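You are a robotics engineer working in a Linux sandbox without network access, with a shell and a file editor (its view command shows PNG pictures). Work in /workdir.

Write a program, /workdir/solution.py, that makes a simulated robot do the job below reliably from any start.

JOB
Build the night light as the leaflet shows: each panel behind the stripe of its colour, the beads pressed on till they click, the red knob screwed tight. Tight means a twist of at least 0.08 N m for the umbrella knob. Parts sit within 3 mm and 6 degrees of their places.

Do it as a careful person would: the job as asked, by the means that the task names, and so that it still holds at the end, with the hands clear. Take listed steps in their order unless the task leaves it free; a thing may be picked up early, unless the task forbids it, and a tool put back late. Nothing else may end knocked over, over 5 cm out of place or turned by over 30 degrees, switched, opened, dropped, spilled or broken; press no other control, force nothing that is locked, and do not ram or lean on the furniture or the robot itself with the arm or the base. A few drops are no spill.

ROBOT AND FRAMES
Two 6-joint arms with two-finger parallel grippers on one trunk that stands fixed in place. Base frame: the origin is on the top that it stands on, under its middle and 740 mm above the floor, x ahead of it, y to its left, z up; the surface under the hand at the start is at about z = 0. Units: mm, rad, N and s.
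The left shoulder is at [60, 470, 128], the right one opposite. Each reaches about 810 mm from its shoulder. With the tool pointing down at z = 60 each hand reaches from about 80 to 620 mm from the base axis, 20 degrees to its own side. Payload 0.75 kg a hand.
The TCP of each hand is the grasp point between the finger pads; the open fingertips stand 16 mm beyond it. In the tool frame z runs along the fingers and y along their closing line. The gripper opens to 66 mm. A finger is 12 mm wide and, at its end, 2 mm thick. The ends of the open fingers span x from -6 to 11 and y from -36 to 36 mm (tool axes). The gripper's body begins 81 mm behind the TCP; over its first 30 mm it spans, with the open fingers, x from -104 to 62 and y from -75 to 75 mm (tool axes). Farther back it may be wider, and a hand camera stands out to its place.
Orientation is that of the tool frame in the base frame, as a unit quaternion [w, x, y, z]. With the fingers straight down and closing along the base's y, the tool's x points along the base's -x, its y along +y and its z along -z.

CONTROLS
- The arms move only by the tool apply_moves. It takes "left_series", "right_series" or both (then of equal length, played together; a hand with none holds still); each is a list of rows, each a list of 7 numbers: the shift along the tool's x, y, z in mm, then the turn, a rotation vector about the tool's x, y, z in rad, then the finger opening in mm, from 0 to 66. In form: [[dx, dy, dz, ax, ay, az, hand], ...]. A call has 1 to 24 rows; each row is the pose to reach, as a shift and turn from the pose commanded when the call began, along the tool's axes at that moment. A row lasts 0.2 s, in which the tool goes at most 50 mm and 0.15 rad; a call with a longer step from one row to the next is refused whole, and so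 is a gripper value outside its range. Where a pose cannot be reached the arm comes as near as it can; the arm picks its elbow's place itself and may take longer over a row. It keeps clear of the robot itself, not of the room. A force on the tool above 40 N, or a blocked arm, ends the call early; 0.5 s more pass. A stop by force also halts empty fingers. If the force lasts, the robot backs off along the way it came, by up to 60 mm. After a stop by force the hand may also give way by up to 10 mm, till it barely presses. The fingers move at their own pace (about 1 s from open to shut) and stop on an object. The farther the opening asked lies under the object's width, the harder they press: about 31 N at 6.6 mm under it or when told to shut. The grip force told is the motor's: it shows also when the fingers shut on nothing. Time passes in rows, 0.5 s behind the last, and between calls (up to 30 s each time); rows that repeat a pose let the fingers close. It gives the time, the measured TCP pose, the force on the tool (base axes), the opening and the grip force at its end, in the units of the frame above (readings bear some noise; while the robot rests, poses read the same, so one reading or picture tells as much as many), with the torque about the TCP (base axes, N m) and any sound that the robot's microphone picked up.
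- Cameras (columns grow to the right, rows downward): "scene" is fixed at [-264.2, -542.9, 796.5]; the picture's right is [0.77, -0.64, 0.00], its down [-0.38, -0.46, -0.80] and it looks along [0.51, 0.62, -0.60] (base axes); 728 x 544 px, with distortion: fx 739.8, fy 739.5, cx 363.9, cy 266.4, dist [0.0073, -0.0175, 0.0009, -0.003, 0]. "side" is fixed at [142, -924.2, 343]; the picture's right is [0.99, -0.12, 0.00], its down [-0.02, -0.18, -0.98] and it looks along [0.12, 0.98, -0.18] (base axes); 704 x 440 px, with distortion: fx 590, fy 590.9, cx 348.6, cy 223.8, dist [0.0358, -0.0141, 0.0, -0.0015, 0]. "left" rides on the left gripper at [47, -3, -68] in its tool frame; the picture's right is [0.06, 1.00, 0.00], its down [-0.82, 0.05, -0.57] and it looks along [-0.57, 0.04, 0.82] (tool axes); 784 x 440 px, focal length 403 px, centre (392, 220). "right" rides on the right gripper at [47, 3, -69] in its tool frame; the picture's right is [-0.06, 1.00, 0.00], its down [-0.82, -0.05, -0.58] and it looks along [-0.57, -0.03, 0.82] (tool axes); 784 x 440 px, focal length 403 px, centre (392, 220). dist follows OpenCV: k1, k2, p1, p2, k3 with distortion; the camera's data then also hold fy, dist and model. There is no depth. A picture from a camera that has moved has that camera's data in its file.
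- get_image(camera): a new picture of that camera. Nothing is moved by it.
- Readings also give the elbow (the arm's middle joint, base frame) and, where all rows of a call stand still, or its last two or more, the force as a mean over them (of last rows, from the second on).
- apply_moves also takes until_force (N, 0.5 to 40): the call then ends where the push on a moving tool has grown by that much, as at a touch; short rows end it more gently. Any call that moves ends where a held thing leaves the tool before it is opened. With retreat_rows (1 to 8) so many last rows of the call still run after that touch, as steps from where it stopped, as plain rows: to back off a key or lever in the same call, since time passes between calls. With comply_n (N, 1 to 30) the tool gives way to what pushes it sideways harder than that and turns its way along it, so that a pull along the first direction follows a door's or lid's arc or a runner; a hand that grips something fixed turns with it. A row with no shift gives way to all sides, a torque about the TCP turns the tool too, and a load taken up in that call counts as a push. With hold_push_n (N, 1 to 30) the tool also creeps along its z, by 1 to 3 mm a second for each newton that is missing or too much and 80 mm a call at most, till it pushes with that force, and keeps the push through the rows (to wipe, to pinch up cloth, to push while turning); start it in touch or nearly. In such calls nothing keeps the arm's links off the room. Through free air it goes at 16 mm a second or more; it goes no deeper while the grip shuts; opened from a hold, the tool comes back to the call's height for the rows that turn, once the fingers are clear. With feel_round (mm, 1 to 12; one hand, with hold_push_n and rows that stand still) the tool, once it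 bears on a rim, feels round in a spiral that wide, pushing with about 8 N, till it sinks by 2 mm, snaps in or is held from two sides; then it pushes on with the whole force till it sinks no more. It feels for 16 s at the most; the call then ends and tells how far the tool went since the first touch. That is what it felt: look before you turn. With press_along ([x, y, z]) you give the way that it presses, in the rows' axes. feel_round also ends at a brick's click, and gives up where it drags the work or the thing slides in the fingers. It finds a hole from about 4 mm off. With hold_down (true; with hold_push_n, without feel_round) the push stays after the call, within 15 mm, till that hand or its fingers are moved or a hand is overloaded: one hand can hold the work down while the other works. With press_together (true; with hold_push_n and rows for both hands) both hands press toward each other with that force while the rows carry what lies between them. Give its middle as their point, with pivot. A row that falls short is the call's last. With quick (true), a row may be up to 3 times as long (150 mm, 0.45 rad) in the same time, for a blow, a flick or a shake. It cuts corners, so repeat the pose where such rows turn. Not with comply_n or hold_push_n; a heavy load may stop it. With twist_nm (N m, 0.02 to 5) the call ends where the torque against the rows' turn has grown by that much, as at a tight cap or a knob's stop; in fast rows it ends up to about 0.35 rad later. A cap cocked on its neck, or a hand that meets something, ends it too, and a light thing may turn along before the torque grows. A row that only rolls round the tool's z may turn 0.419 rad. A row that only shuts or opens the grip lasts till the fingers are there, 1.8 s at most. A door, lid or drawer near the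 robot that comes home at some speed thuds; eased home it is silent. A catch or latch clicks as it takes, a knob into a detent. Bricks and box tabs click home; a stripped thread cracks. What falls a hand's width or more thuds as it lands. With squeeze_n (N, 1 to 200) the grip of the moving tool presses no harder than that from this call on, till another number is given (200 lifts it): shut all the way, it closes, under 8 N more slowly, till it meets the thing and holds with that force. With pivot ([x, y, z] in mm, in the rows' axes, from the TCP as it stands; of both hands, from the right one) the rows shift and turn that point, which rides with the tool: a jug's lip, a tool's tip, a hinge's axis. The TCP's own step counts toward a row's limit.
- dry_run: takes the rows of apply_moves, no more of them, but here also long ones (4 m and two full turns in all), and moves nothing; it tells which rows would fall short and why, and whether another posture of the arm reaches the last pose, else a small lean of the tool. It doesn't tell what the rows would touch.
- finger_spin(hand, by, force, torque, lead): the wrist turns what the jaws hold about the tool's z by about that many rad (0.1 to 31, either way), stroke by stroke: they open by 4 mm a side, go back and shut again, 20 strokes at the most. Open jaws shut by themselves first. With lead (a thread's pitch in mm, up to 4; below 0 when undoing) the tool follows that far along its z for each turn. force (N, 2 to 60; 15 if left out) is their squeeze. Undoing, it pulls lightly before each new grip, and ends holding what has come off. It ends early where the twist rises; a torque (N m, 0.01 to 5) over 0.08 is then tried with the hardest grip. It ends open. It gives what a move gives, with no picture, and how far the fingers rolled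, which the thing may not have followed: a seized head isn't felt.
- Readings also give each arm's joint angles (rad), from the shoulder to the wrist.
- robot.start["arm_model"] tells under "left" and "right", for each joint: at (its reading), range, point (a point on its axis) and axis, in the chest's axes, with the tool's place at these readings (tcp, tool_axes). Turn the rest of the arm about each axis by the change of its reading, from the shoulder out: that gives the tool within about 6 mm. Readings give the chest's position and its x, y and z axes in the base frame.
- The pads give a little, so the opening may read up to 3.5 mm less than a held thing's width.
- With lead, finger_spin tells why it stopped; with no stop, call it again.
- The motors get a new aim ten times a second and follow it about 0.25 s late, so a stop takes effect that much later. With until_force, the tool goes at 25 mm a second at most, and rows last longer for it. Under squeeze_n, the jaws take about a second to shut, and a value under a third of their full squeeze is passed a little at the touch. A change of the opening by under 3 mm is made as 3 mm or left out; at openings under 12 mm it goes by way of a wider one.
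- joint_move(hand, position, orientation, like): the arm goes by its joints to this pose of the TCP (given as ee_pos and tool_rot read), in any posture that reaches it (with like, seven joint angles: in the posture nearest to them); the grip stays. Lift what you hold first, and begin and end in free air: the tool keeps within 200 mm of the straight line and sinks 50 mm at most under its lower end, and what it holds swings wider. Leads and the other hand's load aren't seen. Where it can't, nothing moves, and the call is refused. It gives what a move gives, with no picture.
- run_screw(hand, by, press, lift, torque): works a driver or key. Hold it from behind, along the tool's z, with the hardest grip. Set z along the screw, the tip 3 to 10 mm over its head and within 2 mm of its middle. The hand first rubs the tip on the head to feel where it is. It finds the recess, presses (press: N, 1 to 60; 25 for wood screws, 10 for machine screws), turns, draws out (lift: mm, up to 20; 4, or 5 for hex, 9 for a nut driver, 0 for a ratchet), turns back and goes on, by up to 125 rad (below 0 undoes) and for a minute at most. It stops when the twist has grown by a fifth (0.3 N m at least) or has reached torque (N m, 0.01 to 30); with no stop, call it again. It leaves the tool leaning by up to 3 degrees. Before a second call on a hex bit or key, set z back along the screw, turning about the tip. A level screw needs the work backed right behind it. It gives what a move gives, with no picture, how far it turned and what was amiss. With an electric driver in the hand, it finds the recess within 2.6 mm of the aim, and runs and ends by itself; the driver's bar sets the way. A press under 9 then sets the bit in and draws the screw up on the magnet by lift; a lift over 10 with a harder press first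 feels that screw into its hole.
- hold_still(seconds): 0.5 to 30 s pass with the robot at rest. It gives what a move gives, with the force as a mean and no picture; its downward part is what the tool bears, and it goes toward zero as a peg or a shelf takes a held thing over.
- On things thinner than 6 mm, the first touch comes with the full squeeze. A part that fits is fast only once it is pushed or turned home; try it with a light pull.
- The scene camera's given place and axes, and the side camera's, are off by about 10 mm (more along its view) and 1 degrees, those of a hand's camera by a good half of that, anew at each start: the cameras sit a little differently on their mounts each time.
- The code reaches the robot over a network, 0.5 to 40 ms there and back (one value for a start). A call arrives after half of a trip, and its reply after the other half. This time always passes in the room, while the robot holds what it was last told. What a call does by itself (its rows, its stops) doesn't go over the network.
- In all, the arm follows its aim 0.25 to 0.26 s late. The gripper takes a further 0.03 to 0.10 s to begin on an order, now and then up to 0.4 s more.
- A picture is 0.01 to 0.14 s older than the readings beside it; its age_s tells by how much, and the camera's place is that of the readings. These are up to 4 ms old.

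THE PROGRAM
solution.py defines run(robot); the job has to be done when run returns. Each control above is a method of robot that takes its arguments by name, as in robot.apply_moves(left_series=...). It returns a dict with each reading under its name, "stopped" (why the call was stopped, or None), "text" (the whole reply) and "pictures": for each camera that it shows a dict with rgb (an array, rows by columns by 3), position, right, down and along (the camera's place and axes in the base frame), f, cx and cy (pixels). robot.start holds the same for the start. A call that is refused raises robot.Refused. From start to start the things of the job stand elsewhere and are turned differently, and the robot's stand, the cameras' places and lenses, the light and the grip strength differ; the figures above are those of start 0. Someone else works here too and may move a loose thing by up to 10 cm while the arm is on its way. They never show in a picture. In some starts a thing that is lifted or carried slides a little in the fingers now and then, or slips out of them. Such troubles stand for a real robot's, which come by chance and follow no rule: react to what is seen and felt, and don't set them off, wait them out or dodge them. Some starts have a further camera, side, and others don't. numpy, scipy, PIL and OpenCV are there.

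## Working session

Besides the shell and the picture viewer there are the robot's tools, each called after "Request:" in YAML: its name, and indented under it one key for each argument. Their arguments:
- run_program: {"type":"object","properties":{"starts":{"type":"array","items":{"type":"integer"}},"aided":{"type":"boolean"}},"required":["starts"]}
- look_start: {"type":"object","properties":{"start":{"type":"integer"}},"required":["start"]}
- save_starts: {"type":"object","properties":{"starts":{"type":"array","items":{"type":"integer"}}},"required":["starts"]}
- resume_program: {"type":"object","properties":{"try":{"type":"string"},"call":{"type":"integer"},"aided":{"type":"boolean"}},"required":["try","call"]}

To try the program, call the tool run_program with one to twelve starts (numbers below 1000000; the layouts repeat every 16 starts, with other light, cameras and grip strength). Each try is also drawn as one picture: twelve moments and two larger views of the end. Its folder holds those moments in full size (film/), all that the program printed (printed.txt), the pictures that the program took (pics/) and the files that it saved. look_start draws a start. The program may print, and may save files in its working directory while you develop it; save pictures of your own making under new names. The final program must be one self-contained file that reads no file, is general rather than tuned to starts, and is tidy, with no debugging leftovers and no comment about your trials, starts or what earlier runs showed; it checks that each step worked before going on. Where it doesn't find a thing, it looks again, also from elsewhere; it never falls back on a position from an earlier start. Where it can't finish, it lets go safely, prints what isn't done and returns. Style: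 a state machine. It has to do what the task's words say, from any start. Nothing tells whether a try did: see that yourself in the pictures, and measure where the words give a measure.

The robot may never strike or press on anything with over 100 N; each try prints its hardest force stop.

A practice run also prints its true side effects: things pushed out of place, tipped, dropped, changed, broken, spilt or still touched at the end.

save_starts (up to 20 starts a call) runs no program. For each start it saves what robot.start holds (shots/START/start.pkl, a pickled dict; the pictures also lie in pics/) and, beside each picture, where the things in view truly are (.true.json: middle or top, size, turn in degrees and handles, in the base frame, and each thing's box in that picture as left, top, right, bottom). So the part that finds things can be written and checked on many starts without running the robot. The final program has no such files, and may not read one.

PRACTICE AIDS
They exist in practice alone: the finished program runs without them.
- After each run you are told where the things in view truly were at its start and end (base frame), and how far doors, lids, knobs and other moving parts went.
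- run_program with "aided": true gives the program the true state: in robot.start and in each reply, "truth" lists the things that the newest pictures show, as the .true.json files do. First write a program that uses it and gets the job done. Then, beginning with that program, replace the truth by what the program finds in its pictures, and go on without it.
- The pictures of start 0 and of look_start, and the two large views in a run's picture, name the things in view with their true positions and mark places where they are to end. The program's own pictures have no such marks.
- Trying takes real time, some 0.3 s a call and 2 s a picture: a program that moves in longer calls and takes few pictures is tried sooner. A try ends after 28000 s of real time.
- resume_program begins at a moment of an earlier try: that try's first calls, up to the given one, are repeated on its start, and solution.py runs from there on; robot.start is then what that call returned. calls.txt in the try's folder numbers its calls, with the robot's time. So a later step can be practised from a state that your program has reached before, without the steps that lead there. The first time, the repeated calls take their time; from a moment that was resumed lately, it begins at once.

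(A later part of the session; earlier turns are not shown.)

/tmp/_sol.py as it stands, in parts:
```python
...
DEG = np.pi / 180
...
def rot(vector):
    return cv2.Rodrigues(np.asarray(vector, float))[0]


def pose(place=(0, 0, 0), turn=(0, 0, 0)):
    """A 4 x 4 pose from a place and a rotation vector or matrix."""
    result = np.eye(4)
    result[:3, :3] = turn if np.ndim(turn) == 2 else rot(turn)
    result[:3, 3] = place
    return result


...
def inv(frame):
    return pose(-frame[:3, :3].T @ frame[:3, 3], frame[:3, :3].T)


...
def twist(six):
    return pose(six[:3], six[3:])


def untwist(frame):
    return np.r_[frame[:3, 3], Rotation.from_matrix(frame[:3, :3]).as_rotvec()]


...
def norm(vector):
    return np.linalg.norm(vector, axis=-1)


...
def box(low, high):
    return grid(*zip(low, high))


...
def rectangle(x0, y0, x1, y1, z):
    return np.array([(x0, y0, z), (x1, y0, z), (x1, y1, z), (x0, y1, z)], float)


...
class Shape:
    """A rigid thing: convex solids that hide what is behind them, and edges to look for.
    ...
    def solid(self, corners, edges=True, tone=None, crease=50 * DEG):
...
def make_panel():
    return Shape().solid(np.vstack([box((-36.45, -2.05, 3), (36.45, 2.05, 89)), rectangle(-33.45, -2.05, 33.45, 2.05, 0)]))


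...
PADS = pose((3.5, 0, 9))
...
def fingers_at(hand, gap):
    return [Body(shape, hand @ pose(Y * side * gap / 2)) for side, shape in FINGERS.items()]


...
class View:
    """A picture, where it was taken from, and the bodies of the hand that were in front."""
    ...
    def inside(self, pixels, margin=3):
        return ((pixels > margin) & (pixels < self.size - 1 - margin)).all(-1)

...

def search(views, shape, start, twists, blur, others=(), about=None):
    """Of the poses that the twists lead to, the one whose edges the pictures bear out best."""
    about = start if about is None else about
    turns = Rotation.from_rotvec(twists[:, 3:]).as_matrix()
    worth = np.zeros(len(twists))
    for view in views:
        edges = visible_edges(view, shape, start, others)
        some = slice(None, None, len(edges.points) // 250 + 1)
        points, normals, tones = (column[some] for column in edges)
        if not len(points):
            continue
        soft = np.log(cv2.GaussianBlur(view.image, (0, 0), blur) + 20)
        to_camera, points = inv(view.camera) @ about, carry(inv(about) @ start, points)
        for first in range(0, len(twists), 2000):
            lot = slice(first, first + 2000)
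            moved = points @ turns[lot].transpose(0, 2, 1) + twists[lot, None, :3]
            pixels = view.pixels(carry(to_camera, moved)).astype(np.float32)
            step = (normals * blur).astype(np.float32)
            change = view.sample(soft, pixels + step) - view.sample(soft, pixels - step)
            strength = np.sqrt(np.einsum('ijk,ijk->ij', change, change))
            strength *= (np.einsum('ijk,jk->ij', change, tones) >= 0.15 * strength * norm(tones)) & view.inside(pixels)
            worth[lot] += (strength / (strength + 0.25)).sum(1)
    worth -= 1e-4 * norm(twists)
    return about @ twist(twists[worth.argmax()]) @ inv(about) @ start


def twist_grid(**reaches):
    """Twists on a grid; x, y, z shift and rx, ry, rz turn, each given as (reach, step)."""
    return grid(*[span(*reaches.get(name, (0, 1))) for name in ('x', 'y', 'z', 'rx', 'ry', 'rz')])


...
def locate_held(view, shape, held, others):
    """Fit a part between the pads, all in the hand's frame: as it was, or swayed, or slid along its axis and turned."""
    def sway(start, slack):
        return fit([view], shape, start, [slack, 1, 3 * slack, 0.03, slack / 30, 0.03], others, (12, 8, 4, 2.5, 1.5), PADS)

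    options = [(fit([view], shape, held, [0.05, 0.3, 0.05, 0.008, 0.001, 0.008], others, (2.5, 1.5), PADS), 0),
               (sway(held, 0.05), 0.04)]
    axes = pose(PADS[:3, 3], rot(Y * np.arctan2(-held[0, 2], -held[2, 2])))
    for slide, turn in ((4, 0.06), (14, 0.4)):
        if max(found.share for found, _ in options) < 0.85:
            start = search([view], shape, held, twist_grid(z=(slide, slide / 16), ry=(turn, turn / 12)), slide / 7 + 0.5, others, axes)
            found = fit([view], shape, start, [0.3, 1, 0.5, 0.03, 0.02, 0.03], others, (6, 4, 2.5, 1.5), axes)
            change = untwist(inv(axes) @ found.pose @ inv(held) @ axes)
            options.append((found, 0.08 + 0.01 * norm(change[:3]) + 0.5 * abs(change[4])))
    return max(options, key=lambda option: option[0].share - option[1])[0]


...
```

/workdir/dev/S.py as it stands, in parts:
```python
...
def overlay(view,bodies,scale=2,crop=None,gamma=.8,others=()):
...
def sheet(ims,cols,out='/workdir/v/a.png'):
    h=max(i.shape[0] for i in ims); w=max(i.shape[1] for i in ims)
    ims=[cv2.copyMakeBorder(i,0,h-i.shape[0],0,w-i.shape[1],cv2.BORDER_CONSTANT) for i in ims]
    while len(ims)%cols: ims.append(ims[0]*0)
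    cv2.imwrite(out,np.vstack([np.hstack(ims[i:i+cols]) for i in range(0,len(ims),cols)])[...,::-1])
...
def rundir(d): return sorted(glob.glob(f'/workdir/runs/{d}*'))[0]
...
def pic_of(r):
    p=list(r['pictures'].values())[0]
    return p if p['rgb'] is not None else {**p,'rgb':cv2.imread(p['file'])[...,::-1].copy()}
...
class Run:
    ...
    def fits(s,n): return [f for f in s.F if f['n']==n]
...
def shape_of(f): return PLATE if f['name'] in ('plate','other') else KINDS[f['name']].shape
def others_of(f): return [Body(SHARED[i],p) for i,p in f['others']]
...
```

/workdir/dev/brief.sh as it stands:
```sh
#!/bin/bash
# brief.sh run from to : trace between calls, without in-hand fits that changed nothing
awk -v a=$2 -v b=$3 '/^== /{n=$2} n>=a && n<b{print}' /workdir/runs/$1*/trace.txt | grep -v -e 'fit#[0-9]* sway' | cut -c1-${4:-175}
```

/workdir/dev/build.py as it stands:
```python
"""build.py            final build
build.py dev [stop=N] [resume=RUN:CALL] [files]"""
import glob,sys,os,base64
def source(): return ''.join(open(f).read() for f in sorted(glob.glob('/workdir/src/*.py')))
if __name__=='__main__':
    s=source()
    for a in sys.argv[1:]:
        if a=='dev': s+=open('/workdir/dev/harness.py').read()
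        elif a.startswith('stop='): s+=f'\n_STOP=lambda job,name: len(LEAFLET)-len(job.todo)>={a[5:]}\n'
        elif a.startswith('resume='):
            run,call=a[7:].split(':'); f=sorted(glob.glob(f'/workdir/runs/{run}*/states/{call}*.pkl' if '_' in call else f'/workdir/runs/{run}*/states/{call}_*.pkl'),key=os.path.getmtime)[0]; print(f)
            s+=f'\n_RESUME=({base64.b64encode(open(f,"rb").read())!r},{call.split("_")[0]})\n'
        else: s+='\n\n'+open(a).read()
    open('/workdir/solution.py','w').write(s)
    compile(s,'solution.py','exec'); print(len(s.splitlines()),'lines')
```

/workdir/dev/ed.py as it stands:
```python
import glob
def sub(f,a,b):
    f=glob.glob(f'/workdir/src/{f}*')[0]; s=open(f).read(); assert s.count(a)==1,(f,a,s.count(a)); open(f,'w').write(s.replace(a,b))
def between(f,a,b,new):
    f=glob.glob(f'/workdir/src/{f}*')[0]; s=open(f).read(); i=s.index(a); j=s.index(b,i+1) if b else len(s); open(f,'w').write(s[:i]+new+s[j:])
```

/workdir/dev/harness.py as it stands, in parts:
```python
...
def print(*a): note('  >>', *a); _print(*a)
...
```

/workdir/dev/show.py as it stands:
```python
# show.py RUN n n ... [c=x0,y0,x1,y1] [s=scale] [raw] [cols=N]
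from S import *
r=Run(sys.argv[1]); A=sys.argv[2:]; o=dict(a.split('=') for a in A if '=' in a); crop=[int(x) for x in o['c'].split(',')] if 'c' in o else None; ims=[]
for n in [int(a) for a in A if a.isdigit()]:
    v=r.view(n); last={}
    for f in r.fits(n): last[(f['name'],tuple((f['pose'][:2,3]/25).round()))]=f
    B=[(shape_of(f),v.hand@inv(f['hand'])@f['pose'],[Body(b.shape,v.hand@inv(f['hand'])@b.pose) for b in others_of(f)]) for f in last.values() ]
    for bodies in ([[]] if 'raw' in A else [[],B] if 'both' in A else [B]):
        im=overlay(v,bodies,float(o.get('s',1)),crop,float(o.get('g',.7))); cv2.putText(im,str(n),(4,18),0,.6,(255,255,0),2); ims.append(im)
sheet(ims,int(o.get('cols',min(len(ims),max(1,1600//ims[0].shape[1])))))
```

View /workdir/runs/023_start46/film.png

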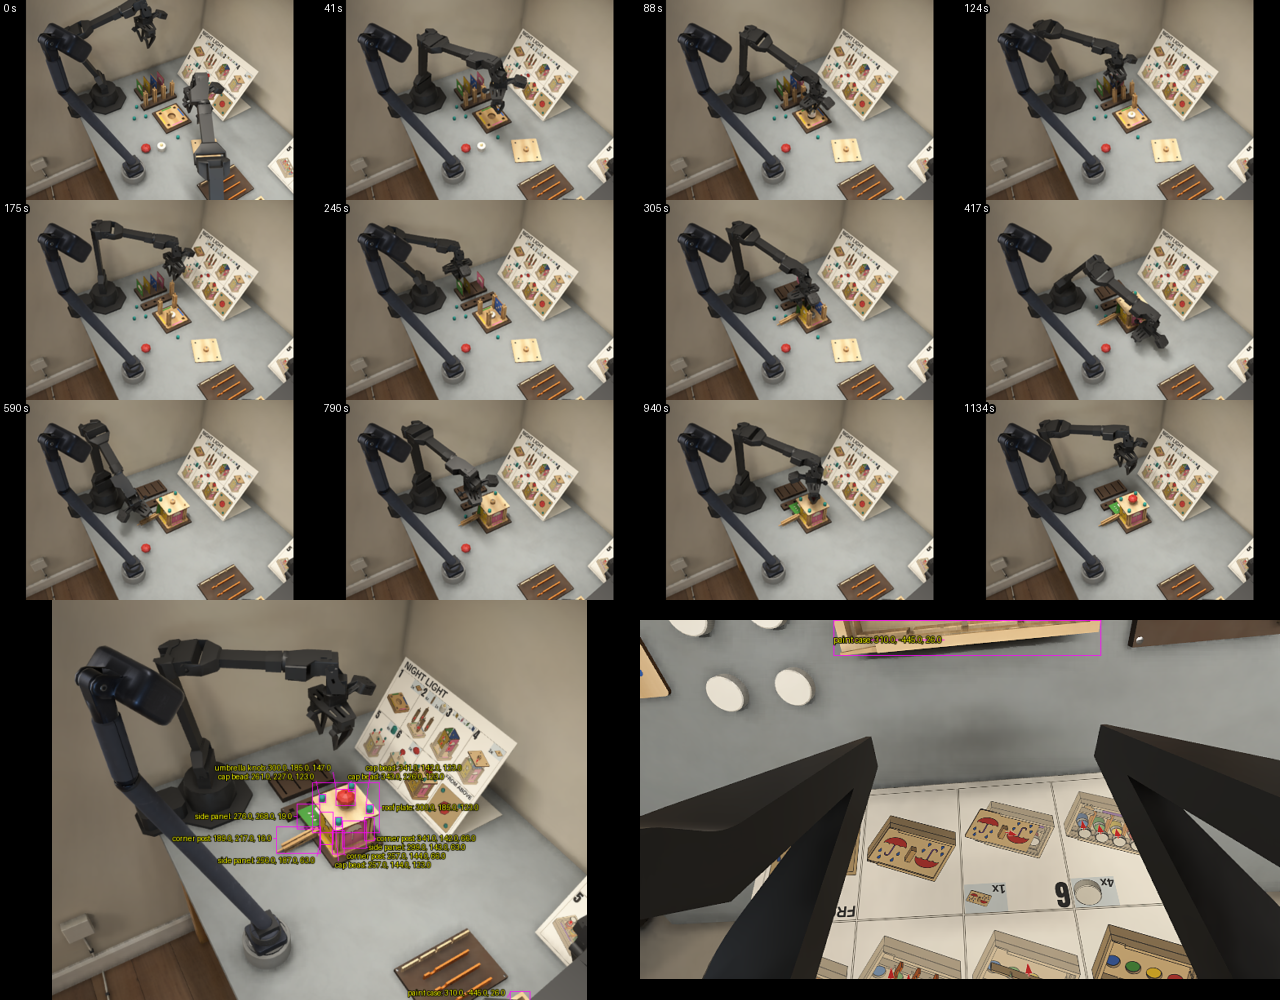

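```bash
cd /workdir; dev/brief.sh 023_start46 230 280
```

```text
== 230 t=245 real=322 bring green panel 1
  move#231 travel x18 to [292.5 224.4 221.5] err [ 1.61  0.32  0.81 -0.31 -0.4  -0.15] F [-2.1  2.8 -0.9] gap 2.7 off [  2.18  -0.16 121.91]
    fit#233 locate_held green panel v1 s0.60 n112 [ 0.   -0.11  0.   -0.01  0.01  0.23]
    fit#233 locate_held green panel v1 s0.62 n112 [-0.04 -0.04 -0.25  0.24  0.2   0.27]
    fit#233 locate_held green panel v1 s0.86 n105 [-0.02  0.04 -0.48  0.24  0.31  0.04]
    fit#233 review other v1 s0.91 n316 [-0.39 -0.16 -0.14 -0.03  0.21  0.11]
== 233 t=251 real=328 line_up green panel 1
  move#234 line_up x3 to [292.2 224.7 206.2] err [-0.18  0.19  1.73 -0.29  0.17 -0.12] F [ 3.9 -3.6  4.2] gap 2.7 off [-0.45 -0.31 99.69]
  move#235 line_up x3 to [292.2 224.7 200.7] err [ 1.14 -0.32  3.28 -0.52 -0.52 -0.2 ] F [1.  0.1 8.5] gap 2.7 off [ 1.95 -1.2  95.91]
    fit#236 locate_held green panel v1 s0.50 n103 [ 0.    0.    0.   -0.06  0.    0.09]
    fit#236 locate_held green panel v1 s0.71 n82 [ 0.21 -0.03  0.57 -0.4   3.14 -0.02]
    fit#236 locate_held green panel v1 s0.59 n90 [ 0.11  0.03 -0.3   0.34  0.81  0.03]
    fit#236 review other v1 s0.85 n253 [ 0.3  -0.05 -0.22 -0.02  0.02  0.08]
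  move#237 line_up x1 to [292.2 224.5 206.2] err [-0.08  1.12 -0.08  0.06  0.1  -0.03] F [-3.1  3.6 -3.3] gap 2.7 off [-0.24  1.22 97.9 ]
  move#238 line_up x2 to [292.2 224.5 200.7] err [ 1.15  0.01  3.01 -0.39 -0.36 -0.02] F [ 2.9 -1.8  9.4] gap 2.9 off [ 1.72 -0.62 95.6 ]
    fit#239 locate_held green panel v1 s0.46 n112 [ 0.    0.   -0.    0.12  0.    0.05]
    fit#239 locate_held green panel v1 s0.55 n100 [-0.02 -0.01 -0.03  0.11 -0.8   0.02]
    fit#239 locate_held green panel v1 s0.52 n90 [ 0.08 -0.   -0.08  0.15  0.37 -0.1 ]
    fit#239 review other v1 s0.84 n236 [ 0.15 -0.35 -0.86 -0.22  0.08 -0.2 ]
  move#240 line_up x1 to [292.6 225.1 205.4] err [ 0.12  0.15 -0.34  0.18  0.22 -0.11] F [-3.1  3.3 -2.1] gap 2.7 off [-0.22  0.41 97.61]
  move#241 line_up x2 to [292.6 225.1 199.9] err [ 0.16  0.33  5.33 -0.62 -0.47 -0.12] F [ 2.8 -2.2  8.4] gap 2.7 off [ 0.91 -0.68 97.95]
    fit#242 locate_held green panel v1 s0.49 n104 [ 0.   -0.05  0.    0.07  0.    0.04]
    fit#242 locate_held green panel v1 s0.53 n99 [-0.   -0.01  0.04  0.06 -0.2  -0.1 ]
    fit#242 locate_held green panel v1 s0.54 n98 [-0.03 -0.02 -0.54  0.16 -0.47 -0.22]
    fit#242 review other v1 s0.82 n239 [-0.24 -0.31 -0.22 -0.1  -0.21  0.13]
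  move#243 line_up x1 to [291.8 224.6 206.1] err [ 0.81  0.52 -0.25 -0.    0.11 -0.29] F [-2.8  3.6 -2.5] gap 2.7 off [ 0.64  0.45 97.73]
  move#244 line_up x2 to [291.8 224.6 200.6] err [ 1.29 -1.19  3.19 -0.23 -0.23 -0.16] F [ 2.1 -2.   8.1] gap 2.7 off [ 1.65 -1.6  95.75]
    fit#245 locate_held green panel v1 s0.49 n103 [ 0.    0.03  0.    0.01  0.   -0.1 ]
    fit#245 locate_held green panel v1 s0.49 n93 [ 0.05  0.02  0.06 -0.01  0.53 -0.05]
    fit#245 locate_held green panel v1 s0.46 n90 [ 0.04 -0.   -0.02  0.06  0.38 -0.29]
    fit#245 review other v1 s0.83 n251 [ 0.   -0.51 -0.43 -0.17 -0.23 -0.03]
== 245 t=260 real=344 insert green panel 1
  move#246 lower_to x3 to [291.8 224.8 193.9] err [ 0.93 -0.36  0.15 -0.25 -0.34  0.14] F [ 2.  -1.4  7.3] gap 2.9 off [ 1.48 -0.72 86.24]
    fit#247 locate_held green panel v1 s0.44 n112 [ 0.   -0.04  0.    0.26  0.   -0.09]
    fit#247 locate_held green panel v1 s0.42 n90 [ 0.05 -0.12 -0.03  0.31  0.3   0.16]
    fit#247 locate_held green panel v1 s0.36 n87 [ 0.05 -0.12  0.1   0.26  0.67 -0.12]
    fit#247 review other v1 s0.73 n275 [ 0.09 -0.08  0.37 -0.15 -0.17 -0.1 ]
  move#248 lower_to x2 to [292.  224.7 188.7] err [ 0.88  0.53  0.03  0.08 -0.22 -0.11] F [0.6 0.9 5.5] gap 2.7 off [ 1.23  0.63 80.09]
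    fit#249 locate_held green panel v1 s0.42 n96 [ 0.   -0.01 -0.   -0.02  0.    0.02]
    fit#249 locate_held green panel v1 s0.40 n89 [ 0.05 -0.08 -0.02  0.03  0.34  0.15]
    fit#249 locate_held green panel v1 s0.36 n84 [ 0.04 -0.14  0.05 -0.01  0.5   0.08]
    fit#249 review other v1 s0.74 n288 [-0.18  0.02 -0.62 -0.15  0.03  0.01]
  move#250 lower_to7 x1 to [292.2 224.7 187.7] err [ 0.65  0.42 -1.24  0.33  0.12 -0.23] F [ 2.  -0.2  8.5] gap 2.7 off [ 0.47  0.88 78.74]
    fit#251 locate_held green panel v1 s0.43 n96 [0.   0.02 0.   0.09 0.   0.06]
    fit#251 locate_held green panel v1 s0.42 n81 [ 0.04  0.05 -0.06  0.    0.26 -0.18]
    fit#251 locate_held green panel v1 s0.39 n80 [ 0.07  0.02  0.07  0.02  0.78 -0.09]
    fit#251 review other v1 s0.71 n300 [ 0.26 -0.29 -0.26 -0.14 -0.2   0.12]
  move#252 lower_to x3 to [292.  224.4 178.1] err [ 2.72 -0.25  2.16 -0.23 -0.44 -0.33] F [ 2.  -0.1  8. ] gap 2.7 off [ 3.42 -0.69 72.27]
    fit#253 locate_held green panel v1 s0.45 n94 [ 0.   -0.03  0.   -0.13  0.    0.03]
    fit#253 locate_held green panel v1 s0.40 n89 [ 0.02 -0.13 -0.12 -0.15 -0.14  0.27]
    fit#253 locate_held green panel v1 s0.45 n112 [ 0.09 -0.05  0.29 -0.15 -0.07  0.45]
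    fit#253 review other v1 s0.73 n264 [-1.02  0.07  1.07  0.03 -0.23 -0.08]
  move#254 lower_to x8 to [291.  224.3 149.5] err [ 2.91  0.97  2.2  -0.31 -0.46  0.25] F [2.8 0.3 4.6] gap 2.9 off [ 3.64  0.53 42.32]
    fit#255 locate_held green panel v1 s0.33 n79 [ 0.   -0.11 -0.    0.14 -0.    0.04]
    fit#255 locate_held green panel v1 s0.39 n83 [ 0.02 -0.01 -0.07  0.13  0.15 -0.01]
    fit#255 locate_held green panel v1 s0.43 n79 [-0.02  0.07 -0.09 -0.31 -0.04  0.18]
    fit#255 review other v1 s0.46 n376 [-2.55  0.08  2.22  0.31  0.3  -0.67]
  move#256 lower_to7 x1 to [291.  224.4 149.5] err [-0.58  0.99 -3.72  0.58  0.59  0.25] F [0.9 0.  3.3] gap 2.7 off [-1.53  1.97 36.14]
    fit#257 locate_held green panel v1 s0.29 n68 [ 0.01 -0.01  0.01  0.03  0.01 -0.04]
    fit#257 locate_held green panel v1 s0.48 n63 [ 0.03  0.44 -0.05 -2.42 -0.13 -0.23]
    fit#257 locate_held green panel v1 s0.44 n55 [ 0.01  0.36  0.06 -1.77  0.25  0.3 ]
    fit#257 review other v1 s0.19 n436 [-0.32 -0.01  0.63 -0.09  0.1  -0.22]
  move#258 lower_to x10 to [290.9 224.2 108.7] err [ 3.02  1.77  1.48 -0.13 -0.08  0.38] F [ 1.4 -0.1  6.8] gap 2.7 off [3.14 1.66 0.5 ]
    fit#259 locate_held green panel v1 s0.41 n27 [ 0.   -0.01  0.   -0.12 -0.    0.12]
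    fit#259 locate_held green panel v1 s0.42 n36 [-0.06 -0.29 -0.2  -0.39 -0.87  0.3 ]
    fit#259 locate_held green panel v1 s0.45 n47 [-0.02  0.07 -0.14 -0.27 -0.61  0.71]
    fit#259 review other v1 s0.55 n508 [ 0.44 -0.1   0.29 -0.05 -0.29 -0.27]
  move#260 let_go x1 to [293.7 226.1 110.3] err [-1.05  0.54 -0.44  0.2   0.22  0.18] F [-2.   1.3 -1.5] gap 2.7 off [1.56 5.86 0.12]
  move#262 let_go x3 to [291.2 227.2 142.8] err [-0.06  0.27 -0.43  0.18  0.28  0.03] F [-0.4 -0.6 -3.3] gap 22.8
== 262 t=275 real=373 inspect green panel 1
    fit#263 review other v1 s0.65 n634 [-0.09  0.02  0.22  0.02  0.15  0.05]
    fit#263 locate_over green panel v1 s0.59 n39 [-0.3  -1.25  0.15  0.14 -0.02  0.2 ]
    fit#263 locate_over green panel v1 s0.54 n24 [-0.   -0.2  -0.01  0.22  0.    0.03]
== 263 t=275 real=374 advance green panel 1
== 263 t=275 real=374 choose yellow panel 2
== 263 t=275 real=374 approach yellow panel 2
  move#264 travel x17 to [287.7 419.2 114.8] err [-0.26 -0.12 -0.04  0.01  0.13  0.01] F [ 0.2 -0.2  3.1] gap 22.8
    fit#266 locate yellow panel v1 s0.96 n103 [-0.02  0.22  0.25 -0.07 -0.01  0.12]
== 266 t=280 real=378 take yellow panel 2
  move#267 take x3 to [287.4 419.2  90. ] err [-1.3   0.36 -1.2   0.08  0.35  0.06] F [ 0.4 -0.5  2.3] gap 22.8
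    fit#268 refit yellow panel v1 s0.95 n104 [ 0.02 -0.21  0.12 -0.04 -0.03  0.03]
  move#269 take x2 to [287.5 419.1  83.1] err [-0.33  0.3  -0.84  0.05  0.52 -0.  ] F [ 1.2 -0.1  2.5] gap 22.8
    fit#270 refit yellow panel v1 s0.97 n104 [-0.16 -0.   -0.15 -0.09 -0.03  0.03]
    fit#272 locate_held yellow panel v1 s0.81 n104 [-0.03  0.59 -0.02 -0.03  0.    0.1 ]
  move#273 get_clear x2 to [287.4 419.7 103.8] err [ 0.27  0.03 -1.05  0.19  0.27  0.03] F [ 0.1  0.8 -3.7] gap 2.7
    fit#274 locate_held yellow panel v1 s0.98 n112 [-0.01  0.01 -0.    0.09  0.03  0.17]
== 274 t=285 real=384 bring yellow panel 2
  move#275 travel x14 to [265.  196.1 217.3] err [ 0.44  1.56 -1.23  0.25  0.35 -0.08] F [ 0.8 -0.2  2.5] gap 2.7 off [ -0.06   1.89 119.71]
    fit#277 locate_held yellow panel v1 s0.85 n112 [-0.01 -0.03  0.    0.26 -0.01  0.08]
    fit#277 review other v1 s0.74 n341 [ 0.24 -0.53  0.42 -0.34 -0.56  0.2 ]
== 277 t=290 real=390 line_up yellow panel 2
  move#278 line_up x4 to [264.1 196.  193.9] err [-0.83  0.81 -1.14  0.33  0.24  0.02] F [0.1 0.2 1.8] gap 2.7 off [-1.17  1.26 96.79]
  move#279 line_up x2 to [264.1 196.  188.4] err [-0.81  0.4  -1.24  0.33  0.24 -0.11] F [1.1 0.2 1.7] gap 2.7 off [-1.17  0.86 91.18]
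    fit#280 locate_held yellow panel v1 s0.88 n106 [-0.    0.03  0.01  0.04  0.01 -0.05]
    fit#280 review other v1 s0.62 n360 [ 0.7   0.05  0.25  0.17 -0.47  0.03]
  move#281 line_up x2 to [263.7 195.9 193.8] err [ 0.15 -0.13 -0.95  0.34 -0.03 -0.05] F [-0.1  0.2 -3.5] gap 2.7 off [ 0.18  0.33 96.97]
  move#282 line_up x2 to [263.7 195.9 188.3] err [-0.19  0.86  0.4   0.09  0.04 -0.1 ] F [ 3.2 -3.2  2.3] gap 2.7 off [-0.27  0.99 92.88]
    fit#283 locate_held yellow panel v1 s0.83 n105 [-0.    0.02  0.   -0.02  0.   -0.1 ]
    fit#283 review other v1 s0.65 n308 [ 0.58 -0.62 -0.82 -0.57 -0.54 -0.12]
```

```bash
cd /workdir; dev/brief.sh 023_start46 219 233 | tail -12; grep 'fit#233' runs/023_start46/trace.txt; cd dev; python3 show.py 023_start46 230 233 236 239 245 253 s=1.3 c=190,0,590,440 cols=3
```

```text
    fit#224 refit green panel v1 s0.91 n106 [-0.2   0.16  0.87 -0.08  0.07 -0.02]
  move#225 take x2 to [245.6 419.6  83.9] err [ 0.   -0.72  1.17 -0.13 -0.31  0.01] F [ 0.2 -1.3  2.6] gap 22.8
    fit#226 refit green panel v1 s0.95 n104 [-0.07 -0.02 -0.13 -0.1  -0.03  0.03]
    fit#228 locate_held green panel v1 s0.97 n104 [-0.02 -0.03 -0.02 -0.25  0.    0.04]
  move#229 get_clear x2 to [245.2 419.6 106.8] err [-0.24  0.02 -0.22 -0.   -0.21 -0.04] F [ 0.3 -0.4 -3.1] gap 2.7
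    fit#230 locate_held green panel v1 s0.97 n112 [-0.02 -0.   -0.02 -0.1   0.01 -0.01]
== 230 t=245 real=322 bring green panel 1
  move#231 travel x18 to [292.5 224.4 221.5] err [ 1.61  0.32  0.81 -0.31 -0.4  -0.15] F [-2.1  2.8 -0.9] gap 2.7 off [  2.18  -0.16 121.91]
    fit#233 locate_held green panel v1 s0.60 n112 [ 0.   -0.11  0.   -0.01  0.01  0.23]
    fit#233 locate_held green panel v1 s0.62 n112 [-0.04 -0.04 -0.25  0.24  0.2   0.27]
    fit#233 locate_held green panel v1 s0.86 n105 [-0.02  0.04 -0.48  0.24  0.31  0.04]
    fit#233 review other v1 s0.91 n316 [-0.39 -0.16 -0.14 -0.03  0.21  0.11]
    fit#233 locate_held green panel v1 s0.60 n112 [ 0.   -0.11  0.   -0.01  0.01  0.23]
    fit#233 sway green panel v1 s0.65 n112 [ 0.    0.15  0.02  0.1   0.03 -0.4 ]
    fit#233 locate_held green panel v1 s0.62 n112 [-0.04 -0.04 -0.25  0.24  0.2   0.27]
    fit#233 locate_held green panel v1 s0.86 n105 [-0.02  0.04 -0.48  0.24  0.31  0.04]
    fit#233 review other v1 s0.91 n316 [-0.39 -0.16 -0.14 -0.03  0.21  0.11]
```

View /workdir/v/a.png

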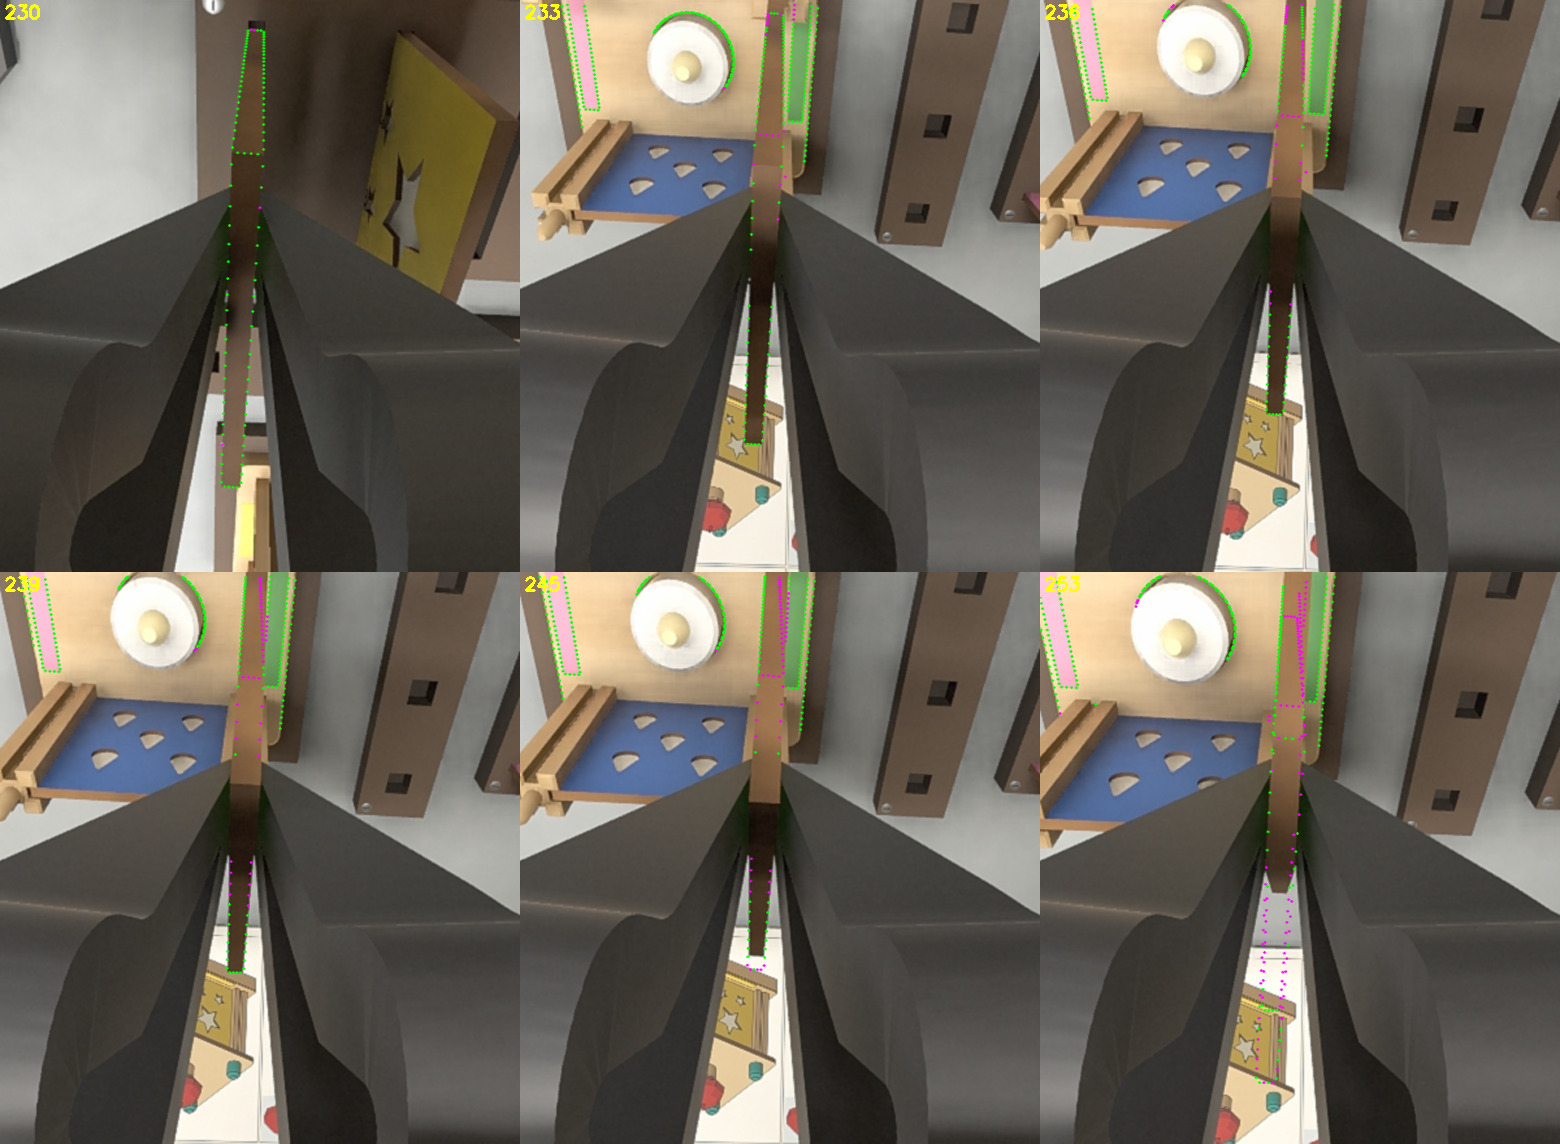

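```bash
cd /workdir/dev; python3 show.py 023_start46 230 233 236 239 both s=2.4 c=350,0,430,390 cols=8 g=1
```

```text
(no output)
```

View /workdir/v/a.png

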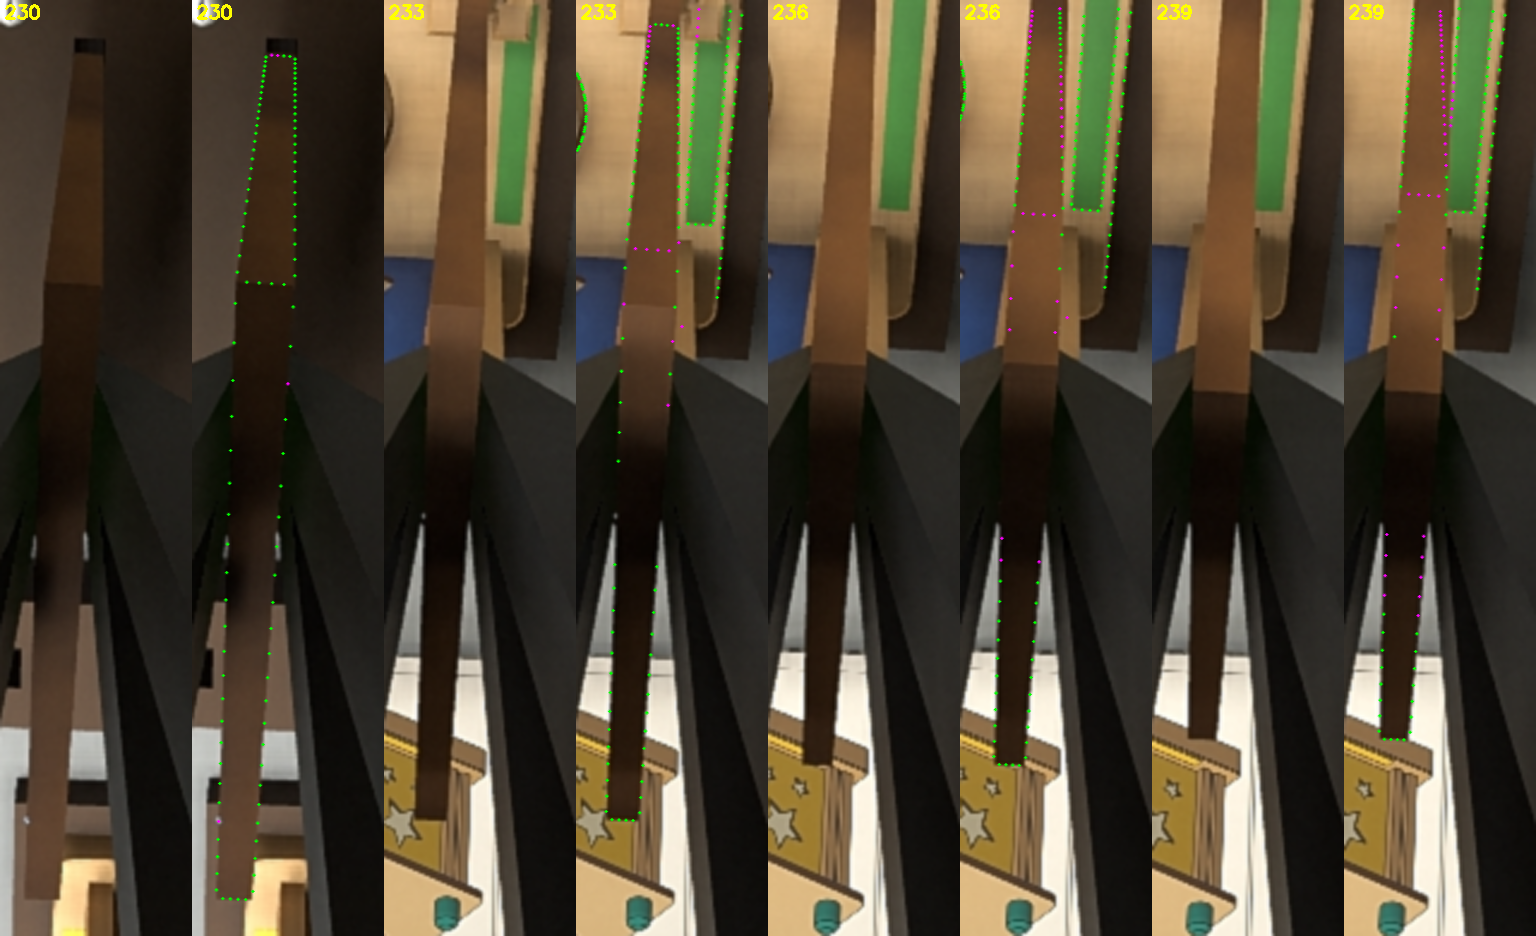

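```bash
cd /workdir/dev; python3 - <<'E'
from ed import *
sub('25','''    return Shape().solid(np.vstack([box((-36.45, -2.05, 3), (36.45, 2.05, 89)), rectangle(-33.45, -2.05, 33.45, 2.05, 0)]))
''','''    """Seen edge on, only its short edges tell how it hangs; so they count several times."""
    shape = Shape().solid(np.vstack([box((-36.45, -2.05, 3), (36.45, 2.05, 89)), rectangle(-33.45, -2.05, 33.45, 2.05, 0)]))
    shape.edges = np.repeat(shape.edges, np.where(np.abs(shape.edges[:, 4]) > 0.9, 5, 1), 0)
    return shape
''')
sub('30','''    worth = np.zeros(len(twists))
    for view in views:''','''    worth, shown = np.zeros(len(twists)), np.full(len(twists), 10.0)
    for view in views:''')
sub('30','''            strength *= (np.einsum('ijk,jk->ij', change, tones) >= 0.15 * strength * norm(tones)) & view.inside(pixels)
            worth[lot] += (strength / (strength + 0.25)).sum(1)
    worth -= 1e-4 * norm(twists)
''','''            inside = view.inside(pixels)
            strength *= (np.einsum('ijk,jk->ij', change, tones) >= 0.15 * strength * norm(tones)) & inside
            worth[lot] += (strength / (strength + faint)).sum(1)
            shown[lot] += inside.sum(1)
    worth = worth / shown - 1e-6 * norm(twists)
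''')
sub('30','def search(views, shape, start, twists, blur, others=(), about=None):','def search(views, shape, start, twists, blur, others=(), about=None, faint=0.25):')
sub('37','''            start = search([view], shape, held, twist_grid(z=(slide, slide / 16), ry=(turn, turn / 12)), slide / 7 + 0.5, others, axes)
''','''            twists = twist_grid(z=(slide, 0.4), ry=(turn, 0.01))
            start = search([view], shape, held, twists, 1.5, others, axes, 0.12)
''')
E
cat > t34.py <<'E'
from S import *
def six(t): return (np.r_[t[:3], t[3:] / DEG]).round(1)
r=Run('023_start46'); h0=[f for f in r.fits(230) if np.allclose(f['hand'],np.eye(4))][0]['pose']; held=h0; ims=[]
for m in (233,236,239,242,245,247,249,253):
    f=[f for f in r.fits(m) if np.allclose(f['hand'],np.eye(4))][0]; v=View(pic_of(r.R[m][2]),f['camera'],f['hand'],fingers_at(f['hand'],f['gap']))
    t=time.time(); g=locate_held(v,shape_of(f),held,[]); held=g.pose; print(m,round(g.share,2),g.count,six(untwist(inv(PADS)@g.pose@inv(h0)@PADS)),round(time.time()-t,1))
    ims.append(overlay(v,[(shape_of(f),held)],2.4,(350,0,430,390),1))
sheet(ims,8)
E
python3 t34.py
```

```text
233 0.98 133 [-0.3 -0.   5.1  0.3  7.7  0. ] 0.2
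236 0.97 120 [ 0.2 -0.   4.4  0.3 17.9  0. ] 0.1
239 0.97 118 [ 0.4 -0.   4.2  0.3 22.4  0.1] 0.1
242 0.98 118 [ 0.3 -0.   4.2  0.3 24.2  0. ] 0.0
245 0.97 116 [ 0.4  0.   4.   0.2 27.7  0. ] 0.0
247 0.96 110 [ 0.7  0.   3.1  0.3 39.4 -0. ] 0.1
249 0.98 88 [ 0.7 -0.   3.   0.2 42.5  0. ] 0.0
253 1.0 46 [ 0.2 -0.   2.  -0.2 48.9  0.2] 0.1
```

View /workdir/v/a.png

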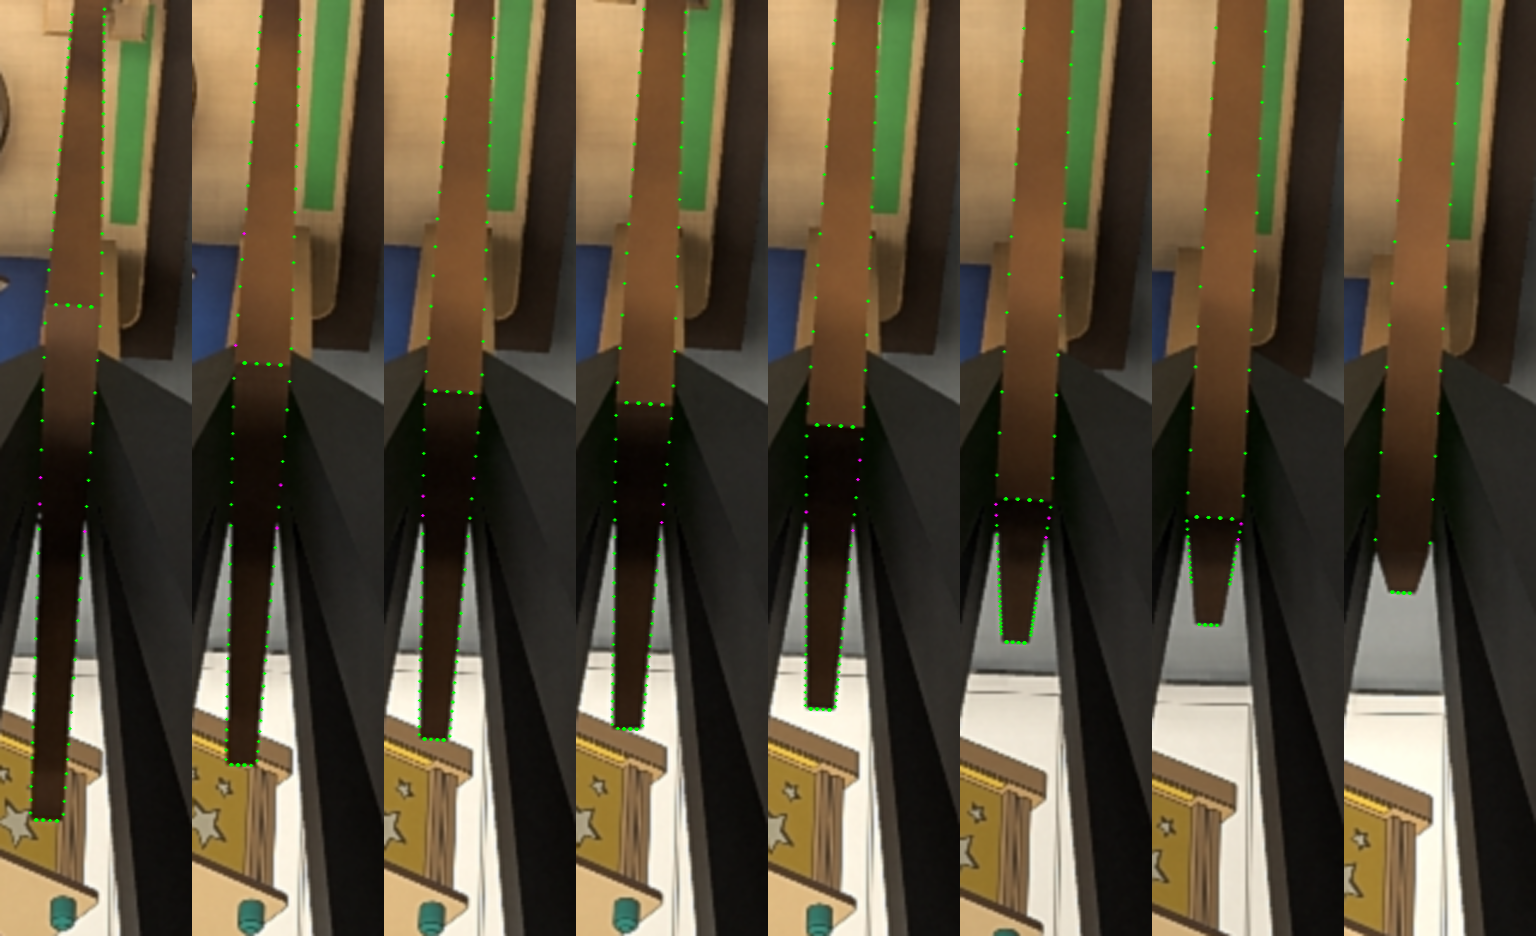

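```bash
cd /workdir/dev; cat > t35.py <<'E'
# synthetic slides: start the tracker from where the part would have been before
from S import *
import collections
def six(t): return (np.r_[t[:3], t[3:] / DEG]).round(1)
rng=np.random.default_rng(1); res=collections.defaultdict(list)
for run in sys.argv[1:]:
    r=Run(run); T=open(rundir(run)+'/trace.txt').read().splitlines()
    states=[(int(l.split()[1]),l.split()[4]) for l in T if l.startswith('==')]
    for i,(n,s) in enumerate(states[:-1]):
        if s not in('bring','line_up'): continue
        m=states[i+1][0]; F=[f for f in r.fits(m) if np.allclose(f['hand'],np.eye(4))]
        if not F: continue
        f=F[0]; v=View(pic_of(r.R[m][2]),f['camera'],f['hand'],fingers_at(f['hand'],f['gap'])); sh=shape_of(f); o=others_of(f)
        g=locate_held(v,sh,f['start'],o); true=g.pose; k=f['name'].split()[-1]
        axes=pose(PADS[:3,3],rot(Y*np.arctan2(-true[0,2],-true[2,2])))
        for j in range(3):
            d=rng.uniform(.5,7); a=rng.uniform(0,9 if k=='panel' else 3)*(1 if k=='panel' else rng.choice([-1,1]))*DEG
            h=axes@inv(twist(np.r_[0,0,d,0,a,0]))@inv(axes)@true
            e=locate_held(v,sh,h,o); err=e.pose[:3,3]-true[:3,3]; rr=untwist(inv(true)@e.pose)[3:]/DEG
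            ok=norm((true[:3,:3].T@err)[:2])<(1.5 if k=='panel' else .7) and norm(err)<1.8 and norm(rr[:2])<3
            res[k].append(ok)
            if not ok: print(run,m,k,f'd{d:.1f} a{a/DEG:.1f} true {g.share:.2f} got {e.share:.2f}',(true[:3,:3].T@err).round(1),rr.round(1))
print({k:f'{sum(v)}/{len(v)}' for k,v in res.items()})
E
export OMP_NUM_THREADS=1 OPENBLAS_NUM_THREADS=1; (python3 t35.py 023_start45 023_start48 022_start41 > /tmp/a.txt &  python3 t35.py 023_start49 023_start50 023_start47 > /tmp/b.txt; wait); cat /tmp/a.txt /tmp/b.txt | cut -c1-200
```

```text
023_start45 187 panel d0.7 a6.1 true 1.00 got 0.94 [ 3.1 -0.1 -1. ] [-0.  -2.4 -0. ]
023_start45 187 panel d6.5 a7.4 true 1.00 got 0.91 [ 0.4 -0.  -3.4] [ 0.   0.6 -0. ]
023_start45 187 panel d6.3 a5.9 true 1.00 got 0.94 [ 2.5 -0.1  2.1] [-0.1 -1.9  0. ]
023_start45 190 panel d2.1 a6.9 true 1.00 got 0.88 [ 3.  -0.1 -1. ] [-0.  -2.2  0. ]
023_start45 249 panel d5.2 a5.9 true 0.99 got 0.92 [-3.3  0.1  1.7] [0.1 2.2 0.1]
023_start45 283 panel d6.0 a6.5 true 0.99 got 0.93 [-0.1  0.  -2.5] [-0.  -0.5 -0. ]
023_start45 451 bead d4.6 a1.1 true 0.93 got 0.87 [ 0.4 -0.3  0.1] [-2.6 -3.2 -0.2]
023_start48 200 panel d4.7 a8.5 true 0.97 got 0.96 [ 1.7  0.1 -0.8] [ 0.1 -0.8 -0. ]
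023_start48 262 panel d4.7 a5.3 true 0.99 got 0.88 [-2.6 -0.1  0.4] [-0.1  1.5  0. ]
022_start41 190 panel d5.3 a3.7 true 0.94 got 0.87 [0.9 0.1 3.1] [ 0.2 -1.2 -0.1]
022_start41 268 panel d1.3 a2.9 true 0.72 got 0.68 [1.1 1.5 0.7] [ 1.  -0.7  0.5]
022_start41 268 panel d6.6 a8.7 true 0.72 got 0.49 [7.9 0.  4.4] [ 0.3 -6.4 -0.2]
022_start41 274 panel d5.9 a8.4 true 0.71 got 0.70 [ 1.4  0.5 -0.7] [ 0.3 -0.7  0.1]
022_start41 274 panel d6.4 a6.4 true 0.71 got 0.64 [2.4 0.6 3.9] [ 0.6 -2.1 -0.1]
022_start41 274 panel d4.9 a6.5 true 0.71 got 0.68 [2.3 0.5 4. ] [ 0.5 -2.  -0.1]
022_start41 356 bead d3.0 a1.5 true 0.60 got 0.59 [-0.3  0.2  2.5] [ 1.5  1.5 -0.3]
022_start41 356 bead d6.5 a0.7 true 0.60 got 0.61 [-0.3  0.2  2.7] [ 1.3  1.4 -0.3]
022_start41 356 bead d3.6 a2.4 true 0.60 got 0.59 [-0.3  0.2  2.4] [ 1.4  1.5 -0.2]
022_start41 359 bead d6.1 a-2.7 true 0.53 got 0.63 [-0.2  0.3 -0. ] [9.5 5.7 0.1]
{'light': '18/18', 'post': '72/72', 'panel': '58/72', 'roof': '18/18', 'bead': '61/66', 'knob': '15/15'}
023_start50 198 panel d3.3 a5.2 true 0.99 got 0.89 [ 1.2 -0.1  4.9] [ 0.4 -1.7 -0.4]
023_start50 198 panel d6.8 a4.1 true 0.99 got 0.90 [ 1.2 -0.1  4.9] [ 0.4 -1.7 -0.4]
023_start50 263 panel d2.3 a5.2 true 0.91 got 0.91 [ 1.6  0.3 -0.8] [ 0.1 -0.8 -0.2]
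023_start50 300 panel d5.7 a7.5 true 0.93 got 0.79 [ 0.5  0.1 -4.5] [-0.3  0.6 -0. ]
023_start50 435 bead d1.2 a-1.4 true 0.88 got 0.72 [ 0.4 -0.6 -0.4] [-2.  -1.3  0. ]
023_start50 435 bead d3.1 a0.9 true 0.88 got 0.77 [ 0.4 -0.6 -0.7] [-1.7 -1.2  0. ]
023_start50 438 bead d6.8 a1.9 true 0.80 got 0.80 [ 0.4 -0.7 -0.7] [-2.  -1.3  0. ]
023_start47 235 panel d3.3 a5.4 true 0.88 got 0.90 [-2.9 -0.1 -1.3] [ 0.   1.1 -0.3]
023_start47 266 panel d6.6 a8.7 true 0.90 got 0.73 [-6.3 -0.9  5.4] [-0.9  4.8 -0.4]
023_start47 275 panel d5.9 a8.4 true 0.85 got 0.81 [-2.7 -0.2 -0.3] [-0.1  1.4 -0.2]
023_start47 275 panel d6.4 a6.4 true 0.85 got 0.81 [-1.7 -0.1  0.2] [-0.1  0.9 -0.1]
023_start47 475 bead d5.4 a0.5 true 0.94 got 0.85 [ 0.4 -0.   0.2] [-0.2 -3.6 -0.1]
023_start47 475 bead d5.9 a0.7 true 0.94 got 0.85 [ 0.3 -0.   0.2] [-0.2 -3.9 -0.1]
{'light': '18/18', 'post': '75/75', 'panel': '64/72', 'roof': '18/18', 'bead': '67/72', 'knob': '45/45'}
```

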